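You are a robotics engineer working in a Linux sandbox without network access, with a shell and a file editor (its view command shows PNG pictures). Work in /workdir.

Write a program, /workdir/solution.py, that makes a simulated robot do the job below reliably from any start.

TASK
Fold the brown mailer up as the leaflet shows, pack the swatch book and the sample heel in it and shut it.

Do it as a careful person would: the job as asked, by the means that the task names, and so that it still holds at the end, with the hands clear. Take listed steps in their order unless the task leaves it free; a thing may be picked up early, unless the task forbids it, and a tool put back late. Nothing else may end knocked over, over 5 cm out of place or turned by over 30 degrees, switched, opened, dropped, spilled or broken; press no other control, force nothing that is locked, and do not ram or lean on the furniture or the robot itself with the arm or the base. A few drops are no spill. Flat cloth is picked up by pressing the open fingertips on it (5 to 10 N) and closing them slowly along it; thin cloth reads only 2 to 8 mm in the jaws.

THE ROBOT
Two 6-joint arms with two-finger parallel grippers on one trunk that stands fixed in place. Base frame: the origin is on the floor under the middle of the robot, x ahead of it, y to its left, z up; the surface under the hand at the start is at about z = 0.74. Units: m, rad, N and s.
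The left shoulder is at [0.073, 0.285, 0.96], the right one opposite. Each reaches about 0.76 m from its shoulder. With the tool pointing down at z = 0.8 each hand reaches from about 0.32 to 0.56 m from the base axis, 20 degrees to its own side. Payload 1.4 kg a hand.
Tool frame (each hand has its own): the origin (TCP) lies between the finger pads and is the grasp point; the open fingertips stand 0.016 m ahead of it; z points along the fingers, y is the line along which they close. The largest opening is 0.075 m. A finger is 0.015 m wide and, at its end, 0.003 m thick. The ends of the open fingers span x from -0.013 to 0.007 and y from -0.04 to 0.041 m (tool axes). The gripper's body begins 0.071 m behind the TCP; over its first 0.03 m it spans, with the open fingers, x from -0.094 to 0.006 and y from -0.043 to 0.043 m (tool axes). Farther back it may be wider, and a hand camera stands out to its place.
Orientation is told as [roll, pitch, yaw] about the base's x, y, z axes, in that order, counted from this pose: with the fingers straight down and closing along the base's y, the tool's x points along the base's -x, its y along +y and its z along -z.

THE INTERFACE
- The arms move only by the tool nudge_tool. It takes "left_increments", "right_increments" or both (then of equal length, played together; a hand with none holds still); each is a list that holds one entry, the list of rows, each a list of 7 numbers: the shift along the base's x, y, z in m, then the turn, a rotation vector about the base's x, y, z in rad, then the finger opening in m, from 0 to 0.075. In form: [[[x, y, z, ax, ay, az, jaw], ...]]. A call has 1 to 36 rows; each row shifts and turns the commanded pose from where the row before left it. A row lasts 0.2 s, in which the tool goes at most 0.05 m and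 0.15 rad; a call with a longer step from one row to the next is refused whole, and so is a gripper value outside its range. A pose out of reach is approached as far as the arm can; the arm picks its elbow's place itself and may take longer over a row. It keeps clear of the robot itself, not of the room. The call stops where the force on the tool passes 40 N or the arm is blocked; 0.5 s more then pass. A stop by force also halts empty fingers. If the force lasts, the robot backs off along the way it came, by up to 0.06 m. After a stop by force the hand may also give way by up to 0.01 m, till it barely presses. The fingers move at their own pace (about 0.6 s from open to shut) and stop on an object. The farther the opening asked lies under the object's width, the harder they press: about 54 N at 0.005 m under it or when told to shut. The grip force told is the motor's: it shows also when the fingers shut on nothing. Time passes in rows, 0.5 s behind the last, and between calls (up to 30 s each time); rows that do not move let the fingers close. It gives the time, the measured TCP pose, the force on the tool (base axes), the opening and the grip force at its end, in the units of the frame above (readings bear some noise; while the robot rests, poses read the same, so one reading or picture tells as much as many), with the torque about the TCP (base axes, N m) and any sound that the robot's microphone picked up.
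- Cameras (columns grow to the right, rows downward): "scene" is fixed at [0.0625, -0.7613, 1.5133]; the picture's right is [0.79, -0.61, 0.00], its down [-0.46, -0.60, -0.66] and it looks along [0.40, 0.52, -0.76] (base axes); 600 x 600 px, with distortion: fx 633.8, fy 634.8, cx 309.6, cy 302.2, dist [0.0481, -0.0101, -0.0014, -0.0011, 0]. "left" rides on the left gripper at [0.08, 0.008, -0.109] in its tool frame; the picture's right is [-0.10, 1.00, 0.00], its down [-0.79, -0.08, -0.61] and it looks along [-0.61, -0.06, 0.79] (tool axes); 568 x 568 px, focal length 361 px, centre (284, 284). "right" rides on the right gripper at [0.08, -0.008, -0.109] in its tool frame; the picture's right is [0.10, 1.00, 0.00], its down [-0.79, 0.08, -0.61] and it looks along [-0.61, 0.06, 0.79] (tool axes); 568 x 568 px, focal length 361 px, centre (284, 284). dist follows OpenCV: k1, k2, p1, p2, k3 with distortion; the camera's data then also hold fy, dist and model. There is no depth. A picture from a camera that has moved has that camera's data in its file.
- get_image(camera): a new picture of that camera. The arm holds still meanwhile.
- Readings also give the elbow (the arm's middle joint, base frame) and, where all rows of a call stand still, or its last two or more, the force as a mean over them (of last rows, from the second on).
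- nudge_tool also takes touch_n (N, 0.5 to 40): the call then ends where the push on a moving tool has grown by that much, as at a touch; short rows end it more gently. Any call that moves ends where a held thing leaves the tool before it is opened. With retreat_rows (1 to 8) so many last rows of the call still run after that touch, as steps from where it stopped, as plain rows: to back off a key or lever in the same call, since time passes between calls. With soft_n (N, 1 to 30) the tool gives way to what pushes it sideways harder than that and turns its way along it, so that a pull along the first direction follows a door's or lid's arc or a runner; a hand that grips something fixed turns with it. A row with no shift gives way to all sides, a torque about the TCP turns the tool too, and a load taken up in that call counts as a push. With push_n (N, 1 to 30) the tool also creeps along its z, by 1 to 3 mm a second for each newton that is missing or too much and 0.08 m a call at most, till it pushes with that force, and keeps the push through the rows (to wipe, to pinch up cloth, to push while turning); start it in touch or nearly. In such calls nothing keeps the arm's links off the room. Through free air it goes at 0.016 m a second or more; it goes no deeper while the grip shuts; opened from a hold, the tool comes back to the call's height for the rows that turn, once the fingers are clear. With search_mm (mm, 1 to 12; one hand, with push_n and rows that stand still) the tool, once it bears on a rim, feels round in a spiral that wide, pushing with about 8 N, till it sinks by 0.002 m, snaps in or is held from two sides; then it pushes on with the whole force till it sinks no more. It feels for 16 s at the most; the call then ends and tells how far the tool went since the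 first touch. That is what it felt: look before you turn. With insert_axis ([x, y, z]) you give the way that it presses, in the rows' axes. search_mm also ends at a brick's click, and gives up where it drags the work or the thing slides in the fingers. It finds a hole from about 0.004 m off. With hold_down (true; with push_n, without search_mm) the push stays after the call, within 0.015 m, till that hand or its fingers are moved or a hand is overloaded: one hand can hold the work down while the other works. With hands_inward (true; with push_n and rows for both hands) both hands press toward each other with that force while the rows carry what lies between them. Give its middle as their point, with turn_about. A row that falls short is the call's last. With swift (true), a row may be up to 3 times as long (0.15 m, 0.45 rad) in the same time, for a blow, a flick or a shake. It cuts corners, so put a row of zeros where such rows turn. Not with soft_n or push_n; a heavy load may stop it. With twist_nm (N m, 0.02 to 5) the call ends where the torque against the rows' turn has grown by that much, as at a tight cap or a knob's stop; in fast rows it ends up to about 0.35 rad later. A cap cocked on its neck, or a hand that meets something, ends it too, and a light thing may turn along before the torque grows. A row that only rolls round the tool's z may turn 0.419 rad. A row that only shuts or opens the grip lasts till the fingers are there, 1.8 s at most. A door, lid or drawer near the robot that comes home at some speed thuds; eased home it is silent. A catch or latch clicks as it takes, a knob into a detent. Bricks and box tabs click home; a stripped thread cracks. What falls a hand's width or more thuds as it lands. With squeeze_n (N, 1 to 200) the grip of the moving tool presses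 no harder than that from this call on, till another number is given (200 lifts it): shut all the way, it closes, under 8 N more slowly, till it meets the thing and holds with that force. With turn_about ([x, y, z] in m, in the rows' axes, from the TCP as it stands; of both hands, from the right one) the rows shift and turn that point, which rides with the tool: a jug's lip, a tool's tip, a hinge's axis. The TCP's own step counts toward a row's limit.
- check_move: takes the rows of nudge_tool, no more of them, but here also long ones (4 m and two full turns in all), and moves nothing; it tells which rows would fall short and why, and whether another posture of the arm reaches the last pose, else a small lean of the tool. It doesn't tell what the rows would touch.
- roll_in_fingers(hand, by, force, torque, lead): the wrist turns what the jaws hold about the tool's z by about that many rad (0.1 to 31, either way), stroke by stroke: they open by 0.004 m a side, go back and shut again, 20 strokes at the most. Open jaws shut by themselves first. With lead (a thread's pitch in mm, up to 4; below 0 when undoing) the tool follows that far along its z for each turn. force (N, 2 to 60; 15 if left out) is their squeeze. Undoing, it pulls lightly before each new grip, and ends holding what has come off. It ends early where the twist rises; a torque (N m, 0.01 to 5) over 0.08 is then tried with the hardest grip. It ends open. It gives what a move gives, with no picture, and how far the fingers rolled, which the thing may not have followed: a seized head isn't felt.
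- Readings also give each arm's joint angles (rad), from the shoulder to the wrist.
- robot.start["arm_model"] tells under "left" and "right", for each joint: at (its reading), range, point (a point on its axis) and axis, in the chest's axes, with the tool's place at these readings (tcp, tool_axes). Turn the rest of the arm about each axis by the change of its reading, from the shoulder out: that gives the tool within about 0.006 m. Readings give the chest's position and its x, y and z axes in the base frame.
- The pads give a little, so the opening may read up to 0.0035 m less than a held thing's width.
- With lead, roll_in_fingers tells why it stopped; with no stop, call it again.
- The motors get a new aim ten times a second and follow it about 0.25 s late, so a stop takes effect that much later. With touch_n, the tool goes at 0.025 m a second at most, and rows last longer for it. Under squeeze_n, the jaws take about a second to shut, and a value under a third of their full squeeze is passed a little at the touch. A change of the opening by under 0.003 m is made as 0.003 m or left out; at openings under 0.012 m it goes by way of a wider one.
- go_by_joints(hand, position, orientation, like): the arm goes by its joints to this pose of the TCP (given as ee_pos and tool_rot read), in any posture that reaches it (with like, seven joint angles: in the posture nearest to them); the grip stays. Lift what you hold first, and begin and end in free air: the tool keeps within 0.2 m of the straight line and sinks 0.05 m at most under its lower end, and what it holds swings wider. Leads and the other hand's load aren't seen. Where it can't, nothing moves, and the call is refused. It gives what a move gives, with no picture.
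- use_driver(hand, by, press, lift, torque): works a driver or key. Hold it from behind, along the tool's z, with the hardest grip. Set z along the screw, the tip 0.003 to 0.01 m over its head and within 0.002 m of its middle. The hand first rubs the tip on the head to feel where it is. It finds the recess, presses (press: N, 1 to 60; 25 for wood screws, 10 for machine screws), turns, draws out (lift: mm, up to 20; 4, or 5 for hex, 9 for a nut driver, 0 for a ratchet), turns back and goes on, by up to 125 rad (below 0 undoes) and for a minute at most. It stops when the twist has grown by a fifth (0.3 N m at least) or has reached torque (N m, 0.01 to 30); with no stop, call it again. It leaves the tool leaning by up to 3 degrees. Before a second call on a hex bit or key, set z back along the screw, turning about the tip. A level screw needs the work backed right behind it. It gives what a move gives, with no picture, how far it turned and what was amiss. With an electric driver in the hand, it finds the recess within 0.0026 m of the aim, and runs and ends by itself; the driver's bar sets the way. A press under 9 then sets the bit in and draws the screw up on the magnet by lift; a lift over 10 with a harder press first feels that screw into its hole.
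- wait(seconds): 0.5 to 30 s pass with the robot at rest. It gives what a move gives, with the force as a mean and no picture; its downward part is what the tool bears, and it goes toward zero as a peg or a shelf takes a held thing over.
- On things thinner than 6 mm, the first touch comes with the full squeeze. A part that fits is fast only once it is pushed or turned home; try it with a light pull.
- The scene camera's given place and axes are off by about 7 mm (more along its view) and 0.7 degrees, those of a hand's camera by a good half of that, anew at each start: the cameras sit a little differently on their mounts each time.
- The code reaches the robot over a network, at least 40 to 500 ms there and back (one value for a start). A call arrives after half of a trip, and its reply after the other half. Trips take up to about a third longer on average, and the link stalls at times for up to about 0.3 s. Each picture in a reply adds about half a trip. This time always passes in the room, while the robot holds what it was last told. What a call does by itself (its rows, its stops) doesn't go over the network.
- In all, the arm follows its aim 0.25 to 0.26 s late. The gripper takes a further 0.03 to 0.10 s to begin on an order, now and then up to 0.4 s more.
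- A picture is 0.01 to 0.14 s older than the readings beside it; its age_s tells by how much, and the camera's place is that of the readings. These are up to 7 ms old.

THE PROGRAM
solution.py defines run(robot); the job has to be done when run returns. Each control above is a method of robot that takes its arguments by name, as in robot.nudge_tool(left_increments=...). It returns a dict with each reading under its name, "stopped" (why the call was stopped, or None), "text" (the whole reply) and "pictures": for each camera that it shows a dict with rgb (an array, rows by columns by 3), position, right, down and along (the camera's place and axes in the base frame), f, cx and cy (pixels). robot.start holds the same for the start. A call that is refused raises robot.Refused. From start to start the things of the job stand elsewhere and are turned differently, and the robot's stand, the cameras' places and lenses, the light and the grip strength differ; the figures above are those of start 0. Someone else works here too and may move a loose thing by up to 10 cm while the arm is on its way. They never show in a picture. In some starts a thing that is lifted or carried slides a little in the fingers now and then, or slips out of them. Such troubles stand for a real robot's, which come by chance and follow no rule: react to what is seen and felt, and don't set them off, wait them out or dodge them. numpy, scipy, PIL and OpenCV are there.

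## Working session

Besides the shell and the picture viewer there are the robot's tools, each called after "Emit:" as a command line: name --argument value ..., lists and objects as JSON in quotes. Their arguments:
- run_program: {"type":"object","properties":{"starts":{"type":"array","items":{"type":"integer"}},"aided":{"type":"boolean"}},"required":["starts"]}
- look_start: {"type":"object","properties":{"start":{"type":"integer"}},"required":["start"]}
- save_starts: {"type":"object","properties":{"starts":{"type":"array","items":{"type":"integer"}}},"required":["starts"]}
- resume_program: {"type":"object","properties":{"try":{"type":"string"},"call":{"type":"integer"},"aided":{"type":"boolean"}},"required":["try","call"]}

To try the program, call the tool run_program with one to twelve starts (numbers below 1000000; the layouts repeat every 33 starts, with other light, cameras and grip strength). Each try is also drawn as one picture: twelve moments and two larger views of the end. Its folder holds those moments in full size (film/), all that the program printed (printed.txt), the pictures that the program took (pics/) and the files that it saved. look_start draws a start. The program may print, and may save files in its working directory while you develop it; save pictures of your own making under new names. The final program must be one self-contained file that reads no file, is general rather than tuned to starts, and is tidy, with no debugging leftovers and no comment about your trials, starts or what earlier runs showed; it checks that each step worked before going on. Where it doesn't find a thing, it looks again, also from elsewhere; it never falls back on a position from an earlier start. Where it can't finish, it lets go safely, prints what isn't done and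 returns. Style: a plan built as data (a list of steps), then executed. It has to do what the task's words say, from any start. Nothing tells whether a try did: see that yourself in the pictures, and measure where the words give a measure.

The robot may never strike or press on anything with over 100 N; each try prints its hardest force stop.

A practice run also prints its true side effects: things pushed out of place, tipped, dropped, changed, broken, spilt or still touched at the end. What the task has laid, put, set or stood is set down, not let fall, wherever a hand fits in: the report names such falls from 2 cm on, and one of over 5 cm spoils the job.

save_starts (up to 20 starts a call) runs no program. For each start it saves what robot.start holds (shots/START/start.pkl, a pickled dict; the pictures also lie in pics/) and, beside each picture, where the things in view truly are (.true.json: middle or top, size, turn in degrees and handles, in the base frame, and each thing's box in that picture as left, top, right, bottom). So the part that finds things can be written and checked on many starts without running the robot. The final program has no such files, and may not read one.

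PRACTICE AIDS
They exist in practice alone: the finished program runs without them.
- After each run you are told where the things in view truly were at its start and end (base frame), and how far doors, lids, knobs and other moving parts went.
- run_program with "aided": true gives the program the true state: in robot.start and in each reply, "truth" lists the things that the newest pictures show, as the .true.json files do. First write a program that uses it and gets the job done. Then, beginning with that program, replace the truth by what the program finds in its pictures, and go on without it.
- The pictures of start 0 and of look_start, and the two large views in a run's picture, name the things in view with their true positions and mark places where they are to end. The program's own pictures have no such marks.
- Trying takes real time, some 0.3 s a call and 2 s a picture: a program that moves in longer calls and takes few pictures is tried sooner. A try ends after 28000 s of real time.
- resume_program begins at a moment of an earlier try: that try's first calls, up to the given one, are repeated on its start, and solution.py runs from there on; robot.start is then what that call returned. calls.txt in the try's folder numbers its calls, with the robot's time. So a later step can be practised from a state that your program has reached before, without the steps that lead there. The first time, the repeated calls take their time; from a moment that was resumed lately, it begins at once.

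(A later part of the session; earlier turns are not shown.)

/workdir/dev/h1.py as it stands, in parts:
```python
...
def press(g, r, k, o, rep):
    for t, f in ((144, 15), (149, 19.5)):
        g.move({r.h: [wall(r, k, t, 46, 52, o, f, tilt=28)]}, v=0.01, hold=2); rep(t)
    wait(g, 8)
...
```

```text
truly, at the start (base frame, m): brown mailer middle [0.361, -0.134, 0.741], turned -91.0 degrees; swatch book middle [0.451, 0.187, 0.748], turned 122.0 degrees; brown mailer inside top [0.365, -0.134, 0.743], turned -91.0 degrees; sample heel middle [0.441, -0.491, 0.748], turned 27.0 degrees; brown mailer right inner wall middle [0.359, -0.338, 0.741], turned to 0.0 degrees (shut 90.0, open 0.0); brown mailer right wall top middle [0.359, -0.303, 0.741], turned to 0.0 degrees (shut 90.0, open 0.0); brown mailer left inner wall middle [0.364, 0.071, 0.741], turned to 0.0 degrees (shut 90.0, open 0.0); brown mailer right front ear middle [0.265, -0.261, 0.741], turned to 0.0 degrees (shut 90.0, open 0.0); brown mailer right outer wall middle [0.36, -0.269, 0.741], turned to 0.0 degrees (shut 90.0, open 0.0); brown mailer left wall top middle [0.364, 0.036, 0.741], turned to 0.0 degrees (shut 90.0, open 0.0); orange t-shirt middle [0.683, 0.343, 0.784], its own corners (two of the hem, then the upper outer ends) [[0.675, 0.437, 0.744], [0.702, 0.333, 0.742], [0.554, 0.424, 0.752], [0.742, 0.412, 0.741]], the middle of its top edge [0.651, 0.233, 0.744], 12% lying open; red cloth middle [0.632, -0.627, 0.762], its own corners [[0.62, -0.641, 0.741], [0.722, -0.618, 0.741], [0.534, -0.644, 0.759], [0.526, -0.646, 0.742]], 19% lying open; brown mailer left outer wall middle [0.363, 0.001, 0.741], turned to 0.0 degrees (shut 90.0, open 0.0); brown mailer left front ear middle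 [0.269, -0.004, 0.741], turned to 0.0 degrees (shut 90.0, open 0.0); brown mailer right back ear middle [0.454, -0.263, 0.741], turned to 0.0 degrees (shut 90.0, open 0.0)
truly, at the end (base frame, m): brown mailer right wall top middle [0.428, -0.11, 0.804], turned to 92.6 degrees (shut 90.0, open 0.0); brown mailer left wall top middle [0.433, 0.091, 0.804], turned to 90.7 degrees (shut 90.0, open 0.0); brown mailer right outer wall middle [0.428, -0.113, 0.773], turned to 89.6 degrees (shut 90.0, open 0.0); brown mailer right lid wing middle [0.428, -0.102, 0.779], turned to 89.0 degrees (shut 90.0, open 0.0); brown mailer right inner wall middle [0.428, -0.106, 0.773], turned to 86.8 degrees (shut 90.0, open 0.0); brown mailer left outer wall middle [0.434, 0.094, 0.773], turned to 89.6 degrees (shut 90.0, open 0.0); brown mailer left lid wing middle [0.433, 0.083, 0.779], turned to 89.1 degrees (shut 90.0, open 0.0); brown mailer left inner wall middle [0.433, 0.087, 0.773], turned to 88.7 degrees (shut 90.0, open 0.0); brown mailer lid middle [0.431, -0.009, 0.802], turned to 90.9 degrees (shut 90.0, open 0.0); brown mailer front wall middle [0.366, -0.008, 0.773], turned to 89.2 degrees (shut 90.0, open 0.0); brown mailer back wall middle [0.494, -0.011, 0.773], turned to 91.2 degrees (shut 90.0, open 0.0); orange t-shirt middle [0.682, 0.343, 0.783], its own corners (two of the hem, then the upper outer ends) [[0.675, 0.437, 0.744], [0.702, 0.333, 0.742], [0.553, 0.423, 0.752], [0.742, 0.412, 0.741]], the middle of its top edge [0.651, 0.233, 0.744], 12% lying open
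truly, parts that move: brown mailer right inner wall turns from 90 (shut) to 0 (open) degrees: 0 at the start, 0 to 108.2 on the way, 86.8 at the end; brown mailer right wall top turns from 90 (shut) to 0 (open) degrees: 0 at the start, 0 to 98.2 on the way, 92.6 at the end; brown mailer left inner wall turns from 90 (shut) to 0 (open) degrees: 0 at the start, 0 to 105.6 on the way, 88.7 at the end; brown mailer right front ear turns from 90 (shut) to 0 (open) degrees: 0 at the start, -3.2 to 160.3 on the way, 89.6 at the end; brown mailer right outer wall turns from 90 (shut) to 0 (open) degrees: 0 at the start, 0 to 90.5 on the way, 89.6 at the end; brown mailer left wall top turns from 90 (shut) to 0 (open) degrees: 0 at the start, 0 to 97.9 on the way, 90.7 at the end; brown mailer left outer wall turns from 90 (shut) to 0 (open) degrees: 0 at the start, 0 to 90.5 on the way, 89.6 at the end; brown mailer left front ear turns from 90 (shut) to 0 (open) degrees: 0 at the start, -3.2 to 159.4 on the way, 89.6 at the end
  STOP stopped in row 3 (right hand): the held thing left the tool; the commanded pose is now the measured one
DONE
END #540 back=91 flap=89 front=89 lbe=90 lfe=90 li=89 lo=90 lt=91 lw=89 lid=91 rbe=90 rfe=90 ri=87 ro=90 rt=93 rw=89

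start 16: the program ran to its end; ended at 1077 s after 547 calls; force stops 0; side effects: none; picture: runs/101_start16/film.png
truly, at the start (base frame, m): brown mailer middle [0.443, -0.18, 0.741], turned -91.0 degrees; swatch book middle [0.476, 0.216, 0.748], turned 109.0 degrees; brown mailer inside top [0.447, -0.18, 0.743], turned -91.0 degrees; sample heel middle [0.379, -0.487, 0.748], turned -2.0 degrees; brown mailer right front ear middle [0.345, -0.306, 0.741], turned to -0.0 degrees (shut 90.0, open 0.0); brown mailer front wall middle [0.347, -0.178, 0.741], turned to 0.0 degrees (shut 90.0, open 0.0); brown mailer right outer wall middle [0.439, -0.315, 0.741], turned to 0.0 degrees (shut 90.0, open 0.0); brown mailer right wall top middle [0.439, -0.35, 0.741], turned to 0.0 degrees (shut 90.0, open 0.0); brown mailer right inner wall middle [0.438, -0.384, 0.741], turned to 0.0 degrees (shut 90.0, open 0.0); brown mailer left front ear middle [0.351, -0.049, 0.741], turned to -0.0 degrees (shut 90.0, open 0.0); brown mailer right back ear middle [0.534, -0.31, 0.741], turned to 0.0 degrees (shut 90.0, open 0.0); brown mailer back wall middle [0.538, -0.182, 0.741], turned to -0.0 degrees (shut 90.0, open 0.0); brown mailer left outer wall middle [0.446, -0.045, 0.741], turned to 0.0 degrees (shut 90.0, open 0.0); brown mailer left wall top middle [0.446, -0.01, 0.741], turned to 0.0 degrees (shut 90.0, open 0.0); brown mailer left back ear middle [0.54, -0.053, 0.741], turned to 0.0 degrees (shut 90.0, open 0.0); brown mailer left inner wall middle [0.447, 0.024, 0.741], turned to 0.0 degrees (shut 90.0, open 0.0)
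truly, at the end (base frame, m): brown mailer right wall top middle [0.422, -0.105, 0.804], turned to 91.5 degrees (shut 90.0, open 0.0); brown mailer left wall top middle [0.427, 0.095, 0.804], turned to 92.2 degrees (shut 90.0, open 0.0); brown mailer right outer wall middle [0.422, -0.108, 0.773], turned to 89.6 degrees (shut 90.0, open 0.0); brown mailer right lid wing middle [0.422, -0.097, 0.779], turned to 89.0 degrees (shut 90.0, open 0.0); brown mailer left outer wall middle [0.427, 0.099, 0.773], turned to 89.6 degrees (shut 90.0, open 0.0); brown mailer left lid wing middle [0.427, 0.087, 0.779], turned to 89.0 degrees (shut 90.0, open 0.0); brown mailer left inner wall middle [0.427, 0.091, 0.773], turned to 87.1 degrees (shut 90.0, open 0.0); brown mailer lid middle [0.425, -0.005, 0.802], turned to 90.9 degrees (shut 90.0, open 0.0); brown mailer front wall middle [0.36, -0.003, 0.773], turned to 89.2 degrees (shut 90.0, open 0.0); brown mailer back wall middle [0.488, -0.007, 0.773], turned to 91.2 degrees (shut 90.0, open 0.0); orange t-shirt middle [0.682, 0.343, 0.783], its own corners (two of the hem, then the upper outer ends) [[0.675, 0.437, 0.744], [0.702, 0.333, 0.742], [0.554, 0.423, 0.752], [0.742, 0.412, 0.741]], the middle of its top edge [0.651, 0.233, 0.744], 12% lying open
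truly, parts that move: brown mailer right front ear turns from 90 (shut) to 0 (open) degrees: -0 at the start, -2.1 to 157.7 on the way, 89.6 at the end; brown mailer front wall turns from 90 (shut) to 0 (open) degrees: 0 at the start, 0 to 135.4 on the way, 89.2 at the end; brown mailer right outer wall turns from 90 (shut) to 0 (open) degrees: 0 at the start, 0 to 90.4 on the way, 89.6 at the end; brown mailer right wall top turns from 90 (shut) to 0 (open) degrees: 0 at the start, 0 to 98.2 on the way, 91.5 at the end; brown mailer right inner wall turns from 90 (shut) to 0 (open) degrees: 0 at the start, 0 to 109.4 on the way, 87.9 at the end; brown mailer left front ear turns from 90 (shut) to 0 (open) degrees: -0 at the start, -2.1 to 163.2 on the way, 89.6 at the end; brown mailer right back ear turns from 90 (shut) to 0 (open) degrees: 0 at the start, -53.5 to 147.9 on the way, 89.6 at the end; brown mailer back wall turns from 90 (shut) to 0 (open) degrees: -0 at the start, -0.4 to 154.7 on the way, 91.2 at the end
  STOP stopped in row 5 (right hand): the held thing left the tool; the commanded pose is now the measured one
DONE
END #547 back=91 flap=89 front=89 lbe=90 lfe=90 li=87 lo=90 lt=92 lw=89 lid=91 rbe=90 rfe=90 ri=88 ro=90 rt=92 rw=89

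start 17: the program ran to its end; ended at 1040 s after 561 calls; force stops 0; side effects: none; picture: runs/101_start17/film.png
truly, at the start (base frame, m): brown mailer middle [0.339, -0.062, 0.741], turned -79.0 degrees; swatch book middle [0.428, 0.222, 0.748], turned -55.0 degrees; brown mailer inside top [0.343, -0.061, 0.743], turned -79.0 degrees; sample heel middle [0.391, -0.459, 0.748], turned -23.0 degrees; brown mailer left outer wall middle [0.313, 0.071, 0.741], turned to 0.0 degrees (shut 90.0, open 0.0); brown mailer right outer wall middle [0.365, -0.194, 0.741], turned to 0.0 degrees (shut 90.0, open 0.0); brown mailer left wall top middle [0.306, 0.105, 0.741], turned to 0.0 degrees (shut 90.0, open 0.0); brown mailer right wall top middle [0.372, -0.229, 0.741], turned to 0.0 degrees (shut 90.0, open 0.0); brown mailer right front ear middle [0.271, -0.206, 0.741], turned to -0.0 degrees (shut 90.0, open 0.0); brown mailer left inner wall middle [0.3, 0.138, 0.741], turned to 0.0 degrees (shut 90.0, open 0.0); brown mailer right inner wall middle [0.378, -0.262, 0.741], turned to 0.0 degrees (shut 90.0, open 0.0); brown mailer left back ear middle [0.407, 0.082, 0.741], turned to 0.0 degrees (shut 90.0, open 0.0); brown mailer left front ear middle [0.222, 0.046, 0.741], turned to -0.0 degrees (shut 90.0, open 0.0); brown mailer right back ear middle [0.456, -0.17, 0.741], turned to 0.0 degrees (shut 90.0, open 0.0); brown mailer front wall middle [0.246, -0.08, 0.741], turned to 0.0 degrees (shut 90.0, open 0.0); brown mailer back wall middle [0.433, -0.043, 0.741], turned to -0.0 degrees (shut 90.0, open 0.0)
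truly, at the end (base frame, m): brown mailer right wall top middle [0.414, -0.112, 0.804], turned to 91.4 degrees (shut 90.0, open 0.0); brown mailer left wall top middle [0.416, 0.088, 0.804], turned to 92.0 degrees (shut 90.0, open 0.0); brown mailer right outer wall middle [0.413, -0.116, 0.773], turned to 89.6 degrees (shut 90.0, open 0.0); brown mailer right lid wing middle [0.413, -0.105, 0.779], turned to 89.0 degrees (shut 90.0, open 0.0); brown mailer left outer wall middle [0.416, 0.091, 0.773], turned to 89.6 degrees (shut 90.0, open 0.0); brown mailer left lid wing middle [0.416, 0.08, 0.779], turned to 89.0 degrees (shut 90.0, open 0.0); brown mailer left inner wall middle [0.416, 0.084, 0.773], turned to 87.4 degrees (shut 90.0, open 0.0); brown mailer lid middle [0.415, -0.012, 0.802], turned to 91.0 degrees (shut 90.0, open 0.0); brown mailer front wall middle [0.35, -0.011, 0.773], turned to 89.2 degrees (shut 90.0, open 0.0); brown mailer back wall middle [0.478, -0.013, 0.773], turned to 91.2 degrees (shut 90.0, open 0.0); orange t-shirt middle [0.632, 0.39, 0.782], its own corners (two of the hem, then the upper outer ends) [[0.625, 0.487, 0.743], [0.652, 0.383, 0.742], [0.499, 0.465, 0.753], [0.692, 0.462, 0.741]], the middle of its top edge [0.601, 0.282, 0.744], 12% lying open
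truly, parts that move: brown mailer left outer wall turns from 90 (shut) to 0 (open) degrees: 0 at the start, 0 to 90.4 on the way, 89.6 at the end; brown mailer right outer wall turns from 90 (shut) to 0 (open) degrees: 0 at the start, 0 to 90.4 on the way, 89.6 at the end; brown mailer left wall top turns from 90 (shut) to 0 (open) degrees: 0 at the start, 0 to 98.2 on the way, 92 at the end; brown mailer right wall top turns from 90 (shut) to 0 (open) degrees: 0 at the start, 0 to 98.3 on the way, 91.4 at the end; brown mailer right front ear turns from 90 (shut) to 0 (open) degrees: -0 at the start, -2.7 to 166.9 on the way, 89.6 at the end; brown mailer left inner wall turns from 90 (shut) to 0 (open) degrees: 0 at the start, 0 to 107.1 on the way, 87.4 at the end; brown mailer right inner wall turns from 90 (shut) to 0 (open) degrees: 0 at the start, 0 to 110.8 on the way, 88 at the end; brown mailer left back ear turns from 90 (shut) to 0 (open) degrees: 0 at the start, -67 to 146.7 on the way, 89.6 at the end
DONE
END #561 back=91 flap=89 front=89 lbe=90 lfe=90 li=87 lo=90 lt=92 lw=89 lid=91 rbe=90 rfe=90 ri=88 ro=90 rt=91 rw=89

start 6: the program ran to its end; ended at 1125 s after 542 calls; force stops 0; side effects: none; picture: runs/101_start6/film.png
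truly, at the start (base frame, m): brown mailer middle [0.482, -0.099, 0.741], turned -117.0 degrees; swatch book middle [0.365, 0.239, 0.748], turned 158.0 degrees; brown mailer inside top [0.486, -0.1, 0.743], turned -117.0 degrees; sample heel middle [0.418, -0.46, 0.748], turned -4.0 degrees; brown mailer front wall middle [0.398, -0.055, 0.741], turned to 0.0 degrees (shut 90.0, open 0.0); brown mailer right front ear middle [0.34, -0.169, 0.741], turned to -0.0 degrees (shut 90.0, open 0.0); brown mailer right inner wall middle [0.388, -0.28, 0.741], turned to 0.0 degrees (shut 90.0, open 0.0); brown mailer right wall top middle [0.404, -0.249, 0.741], turned to 0.0 degrees (shut 90.0, open 0.0); brown mailer left front ear middle [0.458, 0.059, 0.741], turned to -0.0 degrees (shut 90.0, open 0.0); brown mailer right outer wall middle [0.42, -0.218, 0.741], turned to 0.0 degrees (shut 90.0, open 0.0); brown mailer right back ear middle [0.507, -0.256, 0.741], turned to 0.0 degrees (shut 90.0, open 0.0); brown mailer left outer wall middle [0.545, 0.021, 0.741], turned to 0.0 degrees (shut 90.0, open 0.0); brown mailer left wall top middle [0.561, 0.052, 0.741], turned to 0.0 degrees (shut 90.0, open 0.0); brown mailer left inner wall middle [0.576, 0.083, 0.741], turned to 0.0 degrees (shut 90.0, open 0.0); brown mailer back wall middle [0.567, -0.143, 0.741], turned to -0.0 degrees (shut 90.0, open 0.0); brown mailer right lid wing middle [0.599, -0.289, 0.741], turned to 0.0 degrees (shut 90.0, open 0.0)
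truly, at the end (base frame, m): brown mailer right wall top middle [0.423, -0.106, 0.804], turned to 91.8 degrees (shut 90.0, open 0.0); brown mailer left wall top middle [0.422, 0.094, 0.804], turned to 91.2 degrees (shut 90.0, open 0.0); brown mailer right outer wall middle [0.423, -0.109, 0.773], turned to 89.6 degrees (shut 90.0, open 0.0); brown mailer right lid wing middle [0.422, -0.098, 0.779], turned to 89.0 degrees (shut 90.0, open 0.0); brown mailer right inner wall middle [0.423, -0.102, 0.773], turned to 87.5 degrees (shut 90.0, open 0.0); brown mailer left outer wall middle [0.422, 0.098, 0.773], turned to 89.6 degrees (shut 90.0, open 0.0); brown mailer left lid wing middle [0.422, 0.087, 0.779], turned to 89.1 degrees (shut 90.0, open 0.0); brown mailer left inner wall middle [0.422, 0.091, 0.773], turned to 88.1 degrees (shut 90.0, open 0.0); brown mailer lid middle [0.423, -0.006, 0.802], turned to 90.9 degrees (shut 90.0, open 0.0); brown mailer front wall middle [0.358, -0.006, 0.773], turned to 89.2 degrees (shut 90.0, open 0.0); brown mailer back wall middle [0.486, -0.006, 0.773], turned to 91.2 degrees (shut 90.0, open 0.0); orange t-shirt middle [0.683, 0.393, 0.784], its own corners (two of the hem, then the upper outer ends) [[0.675, 0.487, 0.744], [0.702, 0.383, 0.742], [0.554, 0.474, 0.752], [0.742, 0.462, 0.741]], the middle of its top edge [0.651, 0.283, 0.744], 12% lying open
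truly, parts that move: brown mailer front wall turns from 90 (shut) to 0 (open) degrees: 0 at the start, 0 to 136.6 on the way, 89.2 at the end; brown mailer right front ear turns from 90 (shut) to 0 (open) degrees: -0 at the start, -4 to 156.9 on the way, 89.6 at the end; brown mailer right inner wall turns from 90 (shut) to 0 (open) degrees: 0 at the start, 0 to 108.3 on the way, 87.5 at the end; brown mailer right wall top turns from 90 (shut) to 0 (open) degrees: 0 at the start, 0 to 98.5 on the way, 91.8 at the end; brown mailer left front ear turns from 90 (shut) to 0 (open) degrees: -0 at the start, -4 to 157 on the way, 89.6 at the end; brown mailer right outer wall turns from 90 (shut) to 0 (open) degrees: 0 at the start, 0 to 90.4 on the way, 89.6 at the end; brown mailer right back ear turns from 90 (shut) to 0 (open) degrees: 0 at the start, -64.1 to 151.3 on the way, 89.6 at the end; brown mailer left outer wall turns from 90 (shut) to 0 (open) degrees: 0 at the start, 0 to 90.4 on the way, 89.6 at the end
  STOP stopped in row 3 (right hand): the held thing left the tool; the commanded pose is now the measured one
DONE
END #542 back=91 flap=89 front=89 lbe=90 lfe=90 li=88 lo=90 lt=91 lw=89 lid=91 rbe=90 rfe=90 ri=88 ro=90 rt=92 rw=89
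```

```bash
cd /workdir; cp -r src src_101
cat > sm.sh <<'E'
#!/bin/bash
# sm.sh PREFIX: one-line summaries
for d in /workdir/runs/$1*; do echo "$(basename $d) $(grep -o 'book=[^ ]*' $d/log.txt | tail -1) $(grep -o 'heel=[^ ]*' $d/log.txt | tail -1) $(grep -o '@[-0-9,]*' $d/log.txt | tail -1) tuck:$(awk '/^== 26/,/^== 27/' $d/log.txt | grep -v LOOK | grep -o ' lid=[0-9]*' | tail -2 | tr -d '\n') miss:$(grep MISS $d/log.txt | awk '{printf " %s",$2}') maxF:$(grep -o 'F[lr][-0-9,]*=[0-9]*' $d/log.txt | cut -d= -f2 | sort -n | tail -1) tilt:$(grep -o 'TILT[0-9]*' $d/log.txt | cut -c5- | sort -n | tail -1)"; done
E
chmod +x sm.sh; ./sm.sh 101
```

```text
101_start0 book=438,32,751,0,0 heel=432,-33,751,93,0 @437,-3,1 tuck: lid=71 lid=82 miss: maxF:25 tilt:61
101_start1 book=445,29,751,179,0 heel=434,-35,751,-1,0 @435,-8,-1 tuck: lid=78 lid=82 miss: maxF:25 tilt:61
101_start13 book=421,34,751,0,0 heel=417,-29,751,1,0 @422,-3,0 tuck: lid=80 lid=84 miss: 4 maxF:29 tilt:58
101_start15 book=432,24,751,179,0 heel=429,-38,751,-6,0 @431,-9,-1 tuck: lid=78 lid=81 miss: maxF:25 tilt:60
101_start16 book=432,36,751,179,0 heel=421,-34,751,-2,0 @425,-5,-2 tuck: lid=74 lid=80 miss: maxF:25 tilt:61
101_start17 book=413,25,751,-1,0 heel=409,-42,751,-3,0 @415,-12,-1 tuck: lid=79 lid=83 miss: maxF:26 tilt:62
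101_start3 book=420,33,751,1,0 heel=417,-36,751,-2,0 @420,-4,0 tuck: lid=70 lid=83 miss: 4 maxF:28 tilt:59
101_start5 book=426,34,751,179,0 heel=423,-35,751,-2,0 @428,-6,0 tuck: lid=79 lid=81 miss: 4 maxF:25 tilt:60
101_start6 book=421,36,751,180,0 heel=422,-39,751,-1,0 @422,-6,0 tuck: lid=68 lid=81 miss: maxF:25 tilt:61
```

Emit:
run_program --starts '[18,19,24,25,26,27,28,29,31,32]' --aided true

```text
start 18: the program ran to its end; ended at 472 s after 248 calls; force stops 0; side effects: none; picture: runs/102_start18/film.png
truly, at the start (base frame, m): brown mailer middle [0.321, -0.091, 0.741], turned -74.0 degrees; swatch book middle [0.328, 0.269, 0.748], turned -176.0 degrees; brown mailer inside top [0.325, -0.09, 0.743], turned -74.0 degrees; sample heel middle [0.285, -0.443, 0.748], turned -5.0 degrees; brown mailer right front ear middle [0.266, -0.241, 0.741], turned to -0.0 degrees (shut 90.0, open 0.0); brown mailer right wall top middle [0.367, -0.254, 0.741], turned to 0.0 degrees (shut 90.0, open 0.0); brown mailer right outer wall middle [0.358, -0.221, 0.741], turned to 0.0 degrees (shut 90.0, open 0.0); brown mailer right inner wall middle [0.377, -0.287, 0.741], turned to 0.0 degrees (shut 90.0, open 0.0); brown mailer left wall top middle [0.274, 0.072, 0.741], turned to 0.0 degrees (shut 90.0, open 0.0); brown mailer left outer wall middle [0.284, 0.039, 0.741], turned to 0.0 degrees (shut 90.0, open 0.0); brown mailer left inner wall middle [0.265, 0.105, 0.741], turned to 0.0 degrees (shut 90.0, open 0.0); brown mailer left front ear middle [0.195, 0.007, 0.741], turned to -0.0 degrees (shut 90.0, open 0.0); brown mailer left back ear middle [0.376, 0.059, 0.741], turned to 0.0 degrees (shut 90.0, open 0.0); brown mailer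 front wall middle [0.229, -0.117, 0.741], turned to 0.0 degrees (shut 90.0, open 0.0); brown mailer right back ear middle [0.447, -0.189, 0.741], turned to 0.0 degrees (shut 90.0, open 0.0); brown mailer back wall middle [0.413, -0.065, 0.741], turned to -0.0 degrees (shut 90.0, open 0.0)
truly, at the end (base frame, m): brown mailer middle [0.321, -0.091, 0.741], turned -74.0 degrees; swatch book middle [0.328, 0.269, 0.748], turned -176.0 degrees; brown mailer inside top [0.325, -0.09, 0.743], turned -74.0 degrees; sample heel middle [0.285, -0.443, 0.748], turned -5.0 degrees; brown mailer right wall top middle [0.367, -0.254, 0.741], turned to 0.0 degrees (shut 90.0, open 0.0); brown mailer right outer wall middle [0.358, -0.221, 0.741], turned to 0.0 degrees (shut 90.0, open 0.0); brown mailer right inner wall middle [0.377, -0.287, 0.741], turned to 0.0 degrees (shut 90.0, open 0.0); brown mailer right back ear middle [0.447, -0.189, 0.741], turned to 0.0 degrees (shut 90.0, open 0.0); brown mailer right front ear middle [0.266, -0.241, 0.741], turned to -0.0 degrees (shut 90.0, open 0.0); brown mailer back wall middle [0.413, -0.065, 0.741], turned to -0.0 degrees (shut 90.0, open 0.0); brown mailer right lid wing middle [0.536, -0.15, 0.741], turned to 0.0 degrees (shut 90.0, open 0.0); brown mailer left back ear middle [0.376, 0.059, 0.741], turned to 0.0 degrees (shut 90.0, open 0.0); brown mailer left inner wall middle [0.265, 0.105, 0.741], turned to 0.0 degrees (shut 90.0, open 0.0); brown mailer left lid wing middle [0.472, 0.073, 0.741], turned to 0.0 degrees (shut 90.0, open 0.0); brown mailer front wall middle [0.229, -0.117, 0.741], turned to 0.0 degrees (shut 90.0, open 0.0); brown mailer left wall top middle [0.274, 0.072, 0.741], turned to 0.0 degrees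 (shut 90.0, open 0.0)
truly, parts that move: brown mailer right front ear turns from 90 (shut) to 0 (open) degrees: -0 at the start, -0 to -0 on the way, -0 at the end; brown mailer right wall top turns from 90 (shut) to 0 (open) degrees: 0 at the start, 0 to 0 on the way, 0 at the end; brown mailer right outer wall turns from 90 (shut) to 0 (open) degrees: 0 at the start, 0 to 0 on the way, 0 at the end; brown mailer right inner wall turns from 90 (shut) to 0 (open) degrees: 0 at the start, 0 to 0 on the way, 0 at the end; brown mailer left wall top turns from 90 (shut) to 0 (open) degrees: 0 at the start, 0 to 0 on the way, 0 at the end; brown mailer left outer wall turns from 90 (shut) to 0 (open) degrees: 0 at the start, 0 to 0 on the way, 0 at the end; brown mailer left inner wall turns from 90 (shut) to 0 (open) degrees: 0 at the start, 0 to 0 on the way, 0 at the end; brown mailer left front ear turns from 90 (shut) to 0 (open) degrees: -0 at the start, -0 to -0 on the way, -0 at the end
  TROUBLE the swatch book is nowhere to be seen
  MISS 0 find the mailer, the swatch book and the sample heel
  TROUBLE the swatch book is out of reach
  MISS 1 set the swatch book aside
  TROUBLE something holds a hand back
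  MISS 1 set the swatch book aside
  TROUBLE the swatch book is out of reach
  MISS 1 set the swatch book aside
  TROUBLE something holds a hand back
  MISS 1 set the swatch book aside
  TROUBLE the swatch book is out of reach
  MISS 1 set the swatch book aside
  TROUBLE the swatch book is out of reach
  MISS 1 set the swatch book aside
FAILED set the swatch book aside the swatch book is out of reach
END #248

start 19: the program ran to its end; ended at 1376 s after 595 calls; force stops 0; side effects: none; picture: runs/102_start19/film.png
truly, at the start (base frame, m): brown mailer middle [0.401, -0.176, 0.741], turned -75.0 degrees; swatch book middle [0.409, 0.17, 0.748], turned 119.0 degrees; brown mailer inside top [0.404, -0.175, 0.743], turned -75.0 degrees; sample heel middle [0.443, -0.542, 0.748], turned 12.0 degrees; brown mailer left front ear middle [0.276, -0.076, 0.741], turned to -0.0 degrees (shut 90.0, open 0.0); brown mailer left inner wall middle [0.348, 0.021, 0.741], turned to 0.0 degrees (shut 90.0, open 0.0); brown mailer left wall top middle [0.357, -0.012, 0.741], turned to 0.0 degrees (shut 90.0, open 0.0); brown mailer left outer wall middle [0.366, -0.045, 0.741], turned to 0.0 degrees (shut 90.0, open 0.0); brown mailer right front ear middle [0.343, -0.324, 0.741], turned to -0.0 degrees (shut 90.0, open 0.0); brown mailer left back ear middle [0.458, -0.027, 0.741], turned to 0.0 degrees (shut 90.0, open 0.0); brown mailer front wall middle [0.309, -0.2, 0.741], turned to 0.0 degrees (shut 90.0, open 0.0); brown mailer right wall top middle [0.445, -0.34, 0.741], turned to 0.0 degrees (shut 90.0, open 0.0); brown mailer right outer wall middle [0.436, -0.306, 0.741], turned to 0.0 degrees (shut 90.0, open 0.0); brown mailer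 right inner wall middle [0.454, -0.373, 0.741], turned to 0.0 degrees (shut 90.0, open 0.0); brown mailer back wall middle [0.493, -0.151, 0.741], turned to -0.0 degrees (shut 90.0, open 0.0); brown mailer left lid wing middle [0.555, -0.015, 0.741], turned to 0.0 degrees (shut 90.0, open 0.0)
truly, at the end (base frame, m): brown mailer right wall top middle [0.43, -0.107, 0.804], turned to 91.0 degrees (shut 90.0, open 0.0); brown mailer left wall top middle [0.431, 0.094, 0.804], turned to 91.5 degrees (shut 90.0, open 0.0); brown mailer right outer wall middle [0.43, -0.11, 0.773], turned to 89.6 degrees (shut 90.0, open 0.0); brown mailer right lid wing middle [0.43, -0.099, 0.779], turned to 89.1 degrees (shut 90.0, open 0.0); brown mailer right inner wall middle [0.431, -0.103, 0.773], turned to 88.4 degrees (shut 90.0, open 0.0); brown mailer left outer wall middle [0.431, 0.097, 0.773], turned to 89.6 degrees (shut 90.0, open 0.0); brown mailer left lid wing middle [0.431, 0.086, 0.779], turned to 89.0 degrees (shut 90.0, open 0.0); brown mailer left inner wall middle [0.431, 0.09, 0.773], turned to 87.8 degrees (shut 90.0, open 0.0); brown mailer lid middle [0.431, -0.007, 0.802], turned to 90.9 degrees (shut 90.0, open 0.0); brown mailer front wall middle [0.366, -0.006, 0.773], turned to 89.2 degrees (shut 90.0, open 0.0); brown mailer back wall middle [0.494, -0.007, 0.773], turned to 91.2 degrees (shut 90.0, open 0.0); orange t-shirt middle [0.685, 0.275, 0.778], its own corners (two of the hem, then the upper outer ends) [[0.675, 0.388, 0.742], [0.702, 0.283, 0.742], [0.544, 0.339, 0.756], [0.742, 0.362, 0.741]], the middle of its top edge [0.656, 0.175, 0.743], 13% lying open
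truly, parts that move: brown mailer left front ear turns from 90 (shut) to 0 (open) degrees: -0 at the start, -3.2 to 153.2 on the way, 89.6 at the end; brown mailer left inner wall turns from 90 (shut) to 0 (open) degrees: 0 at the start, 0 to 107.5 on the way, 87.8 at the end; brown mailer left wall top turns from 90 (shut) to 0 (open) degrees: 0 at the start, -0.1 to 99 on the way, 91.5 at the end; brown mailer left outer wall turns from 90 (shut) to 0 (open) degrees: 0 at the start, -0.1 to 90.4 on the way, 89.6 at the end; brown mailer right front ear turns from 90 (shut) to 0 (open) degrees: -0 at the start, -3.9 to 162.6 on the way, 89.6 at the end; brown mailer left back ear turns from 90 (shut) to 0 (open) degrees: 0 at the start, -55.8 to 142.5 on the way, 89.6 at the end; brown mailer front wall turns from 90 (shut) to 0 (open) degrees: 0 at the start, 0 to 136.1 on the way, 89.2 at the end; brown mailer right wall top turns from 90 (shut) to 0 (open) degrees: 0 at the start, 0 to 98.3 on the way, 91 at the end
  TROUBLE the swatch book is nowhere to be seen
  MISS 4 pry the right lid wing up
  STOP stopped in row 5 (left hand): the held thing left the tool; the commanded pose is now the measured one
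  STOP stopped in row 5 (right hand): the held thing left the tool; the commanded pose is now the measured one
  STOP stopped in row 3 (right hand): the held thing left the tool; the commanded pose is now the measured one
DONE
END #595 back=91 flap=89 front=89 lbe=90 lfe=90 li=88 lo=90 lt=92 lw=89 lid=91 rbe=90 rfe=90 ri=88 ro=90 rt=91 rw=89

start 24: the program ran to its end; ended at 1079 s after 543 calls; force stops 1, the hardest at 45 N; side effects: none; picture: runs/102_start24/film.png
truly, at the start (base frame, m): brown mailer middle [0.406, -0.052, 0.741], turned -75.0 degrees; swatch book middle [0.421, 0.248, 0.748], turned -48.0 degrees; brown mailer inside top [0.41, -0.051, 0.743], turned -75.0 degrees; sample heel middle [0.419, -0.439, 0.748], turned 22.0 degrees; brown mailer left wall top middle [0.361, 0.112, 0.741], turned to 0.0 degrees (shut 90.0, open 0.0); brown mailer left inner wall middle [0.352, 0.145, 0.741], turned to 0.0 degrees (shut 90.0, open 0.0); brown mailer left outer wall middle [0.37, 0.078, 0.741], turned to 0.0 degrees (shut 90.0, open 0.0); brown mailer left front ear middle [0.281, 0.047, 0.741], turned to -0.0 degrees (shut 90.0, open 0.0); brown mailer left back ear middle [0.462, 0.097, 0.741], turned to 0.0 degrees (shut 90.0, open 0.0); brown mailer right front ear middle [0.349, -0.201, 0.741], turned to -0.0 degrees (shut 90.0, open 0.0); brown mailer front wall middle [0.314, -0.077, 0.741], turned to 0.0 degrees (shut 90.0, open 0.0); brown mailer back wall middle [0.498, -0.027, 0.741], turned to -0.0 degrees (shut 90.0, open 0.0); brown mailer right outer wall middle [0.442, -0.182, 0.741], turned to 0.0 degrees (shut 90.0, open 0.0); brown mailer right wall top middle [0.451, -0.216, 0.741], turned to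 0.0 degrees (shut 90.0, open 0.0); brown mailer left lid wing middle [0.559, 0.11, 0.741], turned to 0.0 degrees (shut 90.0, open 0.0); brown mailer right inner wall middle [0.46, -0.249, 0.741], turned to 0.0 degrees (shut 90.0, open 0.0)
truly, at the end (base frame, m): brown mailer right wall top middle [0.414, -0.108, 0.804], turned to 93.0 degrees (shut 90.0, open 0.0); brown mailer left wall top middle [0.417, 0.092, 0.804], turned to 90.7 degrees (shut 90.0, open 0.0); brown mailer right outer wall middle [0.414, -0.112, 0.773], turned to 89.6 degrees (shut 90.0, open 0.0); brown mailer right lid wing middle [0.414, -0.101, 0.779], turned to 89.0 degrees (shut 90.0, open 0.0); brown mailer right inner wall middle [0.414, -0.105, 0.773], turned to 86.4 degrees (shut 90.0, open 0.0); brown mailer left outer wall middle [0.417, 0.095, 0.773], turned to 89.6 degrees (shut 90.0, open 0.0); brown mailer left lid wing middle [0.416, 0.084, 0.779], turned to 89.1 degrees (shut 90.0, open 0.0); brown mailer left inner wall middle [0.417, 0.088, 0.773], turned to 88.6 degrees (shut 90.0, open 0.0); brown mailer lid middle [0.416, -0.008, 0.802], turned to 90.9 degrees (shut 90.0, open 0.0); brown mailer front wall middle [0.351, -0.007, 0.773], turned to 89.2 degrees (shut 90.0, open 0.0); brown mailer back wall middle [0.479, -0.009, 0.773], turned to 91.2 degrees (shut 90.0, open 0.0); orange t-shirt middle [0.683, 0.393, 0.784], its own corners (two of the hem, then the upper outer ends) [[0.675, 0.487, 0.744], [0.702, 0.383, 0.742], [0.554, 0.474, 0.752], [0.742, 0.462, 0.741]], the middle of its top edge [0.651, 0.283, 0.744], 12% lying open
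truly, parts that move: brown mailer left wall top turns from 90 (shut) to 0 (open) degrees: 0 at the start, 0 to 98.7 on the way, 90.7 at the end; brown mailer left inner wall turns from 90 (shut) to 0 (open) degrees: 0 at the start, 0 to 109.3 on the way, 88.6 at the end; brown mailer left outer wall turns from 90 (shut) to 0 (open) degrees: 0 at the start, 0 to 90.6 on the way, 89.6 at the end; brown mailer left front ear turns from 90 (shut) to 0 (open) degrees: -0 at the start, -3.6 to 163.3 on the way, 89.6 at the end; brown mailer left back ear turns from 90 (shut) to 0 (open) degrees: 0 at the start, -62.4 to 146.4 on the way, 89.6 at the end; brown mailer right front ear turns from 90 (shut) to 0 (open) degrees: -0 at the start, -3.6 to 162.1 on the way, 89.6 at the end; brown mailer front wall turns from 90 (shut) to 0 (open) degrees: 0 at the start, 0 to 136.4 on the way, 89.2 at the end; brown mailer back wall turns from 90 (shut) to 0 (open) degrees: -0 at the start, -0.3 to 157.3 on the way, 91.2 at the end
  STOP stopped in row 5 (left hand): the held thing left the tool; the commanded pose is now the measured one
  STOP stopped in row 1 (left hand): the held thing left the tool; the commanded pose is now the measured one
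  STOP stopped in row 3 (right hand): the held thing left the tool; the commanded pose is now the measured one
  STOP stopped in row 1 (right hand): the force on the tool passed its limit at 45 N (the readings are from after the stop); the commanded pose is now the measured one
DONE
END #543 back=91 flap=89 front=89 lbe=90 lfe=90 li=89 lo=90 lt=91 lw=89 lid=91 rbe=90 rfe=90 ri=86 ro=90 rt=93 rw=89

start 25: the program ran to its end; ended at 1091 s after 550 calls; force stops 0; side effects: none; picture: runs/102_start25/film.png
truly, at the start (base frame, m): brown mailer middle [0.437, -0.134, 0.741], turned -46.0 degrees; swatch book middle [0.361, 0.195, 0.748], turned -44.0 degrees; brown mailer inside top [0.44, -0.132, 0.743], turned -46.0 degrees; sample heel middle [0.364, -0.488, 0.748], turned 17.0 degrees; brown mailer left inner wall middle [0.297, 0.014, 0.741], turned to 0.0 degrees (shut 90.0, open 0.0); brown mailer left wall top middle [0.32, -0.011, 0.741], turned to 0.0 degrees (shut 90.0, open 0.0); brown mailer left outer wall middle [0.344, -0.036, 0.741], turned to 0.0 degrees (shut 90.0, open 0.0); brown mailer left front ear middle [0.28, -0.106, 0.741], turned to -0.0 degrees (shut 90.0, open 0.0); brown mailer left back ear middle [0.417, 0.024, 0.741], turned to 0.0 degrees (shut 90.0, open 0.0); brown mailer left lid wing middle [0.496, 0.081, 0.741], turned to 0.0 degrees (shut 90.0, open 0.0); brown mailer front wall middle [0.368, -0.2, 0.741], turned to 0.0 degrees (shut 90.0, open 0.0); brown mailer back wall middle [0.507, -0.068, 0.741], turned to -0.0 degrees (shut 90.0, open 0.0); brown mailer lid middle [0.575, -0.004, 0.741], turned to 0.0 degrees (shut 90.0, open 0.0); brown mailer right front ear middle [0.458, -0.292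, 0.741], turned to -0.0 degrees (shut 90.0, open 0.0); brown mailer tuck flap middle [0.64, 0.059, 0.741], turned to -0.0 degrees (shut 90.0, open 0.0); brown mailer right outer wall middle [0.53, -0.232, 0.741], turned to 0.0 degrees (shut 90.0, open 0.0)
truly, at the end (base frame, m): brown mailer right wall top middle [0.423, -0.103, 0.804], turned to 90.5 degrees (shut 90.0, open 0.0); brown mailer left wall top middle [0.425, 0.097, 0.805], turned to 89.9 degrees (shut 90.0, open 0.0); brown mailer right outer wall middle [0.423, -0.106, 0.773], turned to 89.6 degrees (shut 90.0, open 0.0); brown mailer right lid wing middle [0.423, -0.095, 0.779], turned to 89.2 degrees (shut 90.0, open 0.0); brown mailer right inner wall middle [0.423, -0.099, 0.773], turned to 88.8 degrees (shut 90.0, open 0.0); brown mailer left outer wall middle [0.425, 0.101, 0.773], turned to 89.6 degrees (shut 90.0, open 0.0); brown mailer left lid wing middle [0.424, 0.089, 0.779], turned to 89.1 degrees (shut 90.0, open 0.0); brown mailer left inner wall middle [0.425, 0.093, 0.773], turned to 89.4 degrees (shut 90.0, open 0.0); brown mailer lid middle [0.424, -0.003, 0.802], turned to 90.9 degrees (shut 90.0, open 0.0); brown mailer front wall middle [0.359, -0.002, 0.773], turned to 89.2 degrees (shut 90.0, open 0.0); brown mailer back wall middle [0.487, -0.003, 0.773], turned to 91.2 degrees (shut 90.0, open 0.0); orange t-shirt middle [0.682, 0.343, 0.783], its own corners (two of the hem, then the upper outer ends) [[0.675, 0.437, 0.744], [0.702, 0.333, 0.742], [0.554, 0.423, 0.752], [0.742, 0.412, 0.741]], the middle of its top edge [0.651, 0.233, 0.744], 12% lying open
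truly, parts that move: brown mailer left inner wall turns from 90 (shut) to 0 (open) degrees: 0 at the start, 0 to 108.4 on the way, 89.4 at the end; brown mailer left wall top turns from 90 (shut) to 0 (open) degrees: 0 at the start, 0 to 98.2 on the way, 89.9 at the end; brown mailer left outer wall turns from 90 (shut) to 0 (open) degrees: 0 at the start, 0 to 90.6 on the way, 89.6 at the end; brown mailer left front ear turns from 90 (shut) to 0 (open) degrees: -0 at the start, -4.8 to 163.2 on the way, 89.6 at the end; brown mailer left back ear turns from 90 (shut) to 0 (open) degrees: 0 at the start, -69.3 to 144.2 on the way, 89.6 at the end; brown mailer left lid wing turns from 90 (shut) to 0 (open) degrees: 0 at the start, 0 to 146.7 on the way, 89.1 at the end; brown mailer front wall turns from 90 (shut) to 0 (open) degrees: 0 at the start, 0 to 137.1 on the way, 89.2 at the end; brown mailer back wall turns from 90 (shut) to 0 (open) degrees: -0 at the start, -0.3 to 159.4 on the way, 91.2 at the end
  STOP stopped in row 2 (right hand): the held thing left the tool; the commanded pose is now the measured one
DONE
END #550 back=91 flap=89 front=89 lbe=90 lfe=90 li=89 lo=90 lt=90 lw=89 lid=91 rbe=90 rfe=90 ri=89 ro=90 rt=90 rw=89

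start 26: the program ran to its end; ended at 655 s after 396 calls; force stops 0; side effects: none; picture: runs/102_start26/film.png
truly, at the start (base frame, m): brown mailer middle [0.405, -0.121, 0.741], turned -103.0 degrees; swatch book middle [0.377, 0.263, 0.748], turned -160.0 degrees; brown mailer inside top [0.409, -0.122, 0.743], turned -103.0 degrees; sample heel middle [0.409, -0.469, 0.748], turned -8.0 degrees; brown mailer right inner wall middle [0.36, -0.32, 0.741], turned to 0.0 degrees (shut 90.0, open 0.0); brown mailer right wall top middle [0.367, -0.287, 0.741], turned to 0.0 degrees (shut 90.0, open 0.0); brown mailer right outer wall middle [0.375, -0.253, 0.741], turned to 0.0 degrees (shut 90.0, open 0.0); brown mailer left front ear middle [0.341, 0.025, 0.741], turned to -0.0 degrees (shut 90.0, open 0.0); brown mailer right front ear middle [0.284, -0.226, 0.741], turned to -0.0 degrees (shut 90.0, open 0.0); brown mailer front wall middle [0.312, -0.1, 0.741], turned to 0.0 degrees (shut 90.0, open 0.0); brown mailer right back ear middle [0.468, -0.267, 0.741], turned to 0.0 degrees (shut 90.0, open 0.0); brown mailer left outer wall middle [0.434, 0.01, 0.741], turned to 0.0 degrees (shut 90.0, open 0.0); brown mailer left wall top middle [0.442, 0.044, 0.741], turned to 0.0 degrees (shut 90.0, open 0.0); brown mailer left inner wall middle [0.45, 0.078, 0.741], turned to 0.0 degrees (shut 90.0, open 0.0); brown mailer right lid wing middle [0.565, -0.276, 0.741], turned to 0.0 degrees (shut 90.0, open 0.0); brown mailer back wall middle [0.498, -0.142, 0.741], turned to -0.0 degrees (shut 90.0, open 0.0)
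truly, at the end (base frame, m): brown mailer middle [0.405, -0.121, 0.741], turned -103.0 degrees; swatch book middle [0.377, 0.263, 0.748], turned -160.0 degrees; brown mailer inside top [0.409, -0.122, 0.743], turned -103.0 degrees; sample heel middle [0.409, -0.469, 0.748], turned -8.0 degrees; brown mailer right outer wall middle [0.375, -0.253, 0.741], turned to 0.0 degrees (shut 90.0, open 0.0); brown mailer right wall top middle [0.367, -0.287, 0.741], turned to 0.0 degrees (shut 90.0, open 0.0); brown mailer right back ear middle [0.468, -0.267, 0.741], turned to 0.0 degrees (shut 90.0, open 0.0); brown mailer right inner wall middle [0.36, -0.32, 0.741], turned to 0.0 degrees (shut 90.0, open 0.0); brown mailer right front ear middle [0.284, -0.226, 0.741], turned to -0.0 degrees (shut 90.0, open 0.0); brown mailer back wall middle [0.498, -0.142, 0.741], turned to -0.0 degrees (shut 90.0, open 0.0); brown mailer front wall middle [0.312, -0.1, 0.741], turned to 0.0 degrees (shut 90.0, open 0.0); brown mailer left inner wall middle [0.45, 0.078, 0.741], turned to 0.0 degrees (shut 90.0, open 0.0); brown mailer right lid wing middle [0.565, -0.276, 0.741], turned to 0.0 degrees (shut 90.0, open 0.0); brown mailer left wall top middle [0.442, 0.044, 0.741], turned to 0.0 degrees (shut 90.0, open 0.0); brown mailer lid middle [0.589, -0.163, 0.741], turned to 0.0 degrees (shut 90.0, open 0.0); brown mailer left front ear middle [0.341, 0.025, 0.741], turned to -0.0 degrees (shut 90.0, open 0.0)
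truly, parts that move: brown mailer right inner wall turns from 90 (shut) to 0 (open) degrees: 0 at the start, 0 to 0 on the way, 0 at the end; brown mailer right wall top turns from 90 (shut) to 0 (open) degrees: 0 at the start, 0 to 0 on the way, 0 at the end; brown mailer right outer wall turns from 90 (shut) to 0 (open) degrees: 0 at the start, 0 to 0 on the way, 0 at the end; brown mailer left front ear turns from 90 (shut) to 0 (open) degrees: -0 at the start, -0 to -0 on the way, -0 at the end; brown mailer right front ear turns from 90 (shut) to 0 (open) degrees: -0 at the start, -0 to -0 on the way, -0 at the end; brown mailer front wall turns from 90 (shut) to 0 (open) degrees: 0 at the start, 0 to 0 on the way, 0 at the end; brown mailer right back ear turns from 90 (shut) to 0 (open) degrees: 0 at the start, 0 to 0 on the way, 0 at the end; brown mailer left outer wall turns from 90 (shut) to 0 (open) degrees: 0 at the start, 0 to 0 on the way, 0 at the end
  TROUBLE the swatch book is nowhere to be seen
  MISS 0 find the mailer, the swatch book and the sample heel
  TROUBLE the swatch book is nowhere to be seen
  MISS 0 find the mailer, the swatch book and the sample heel
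  TROUBLE the swatch book is nowhere to be seen
  MISS 0 find the mailer, the swatch book and the sample heel
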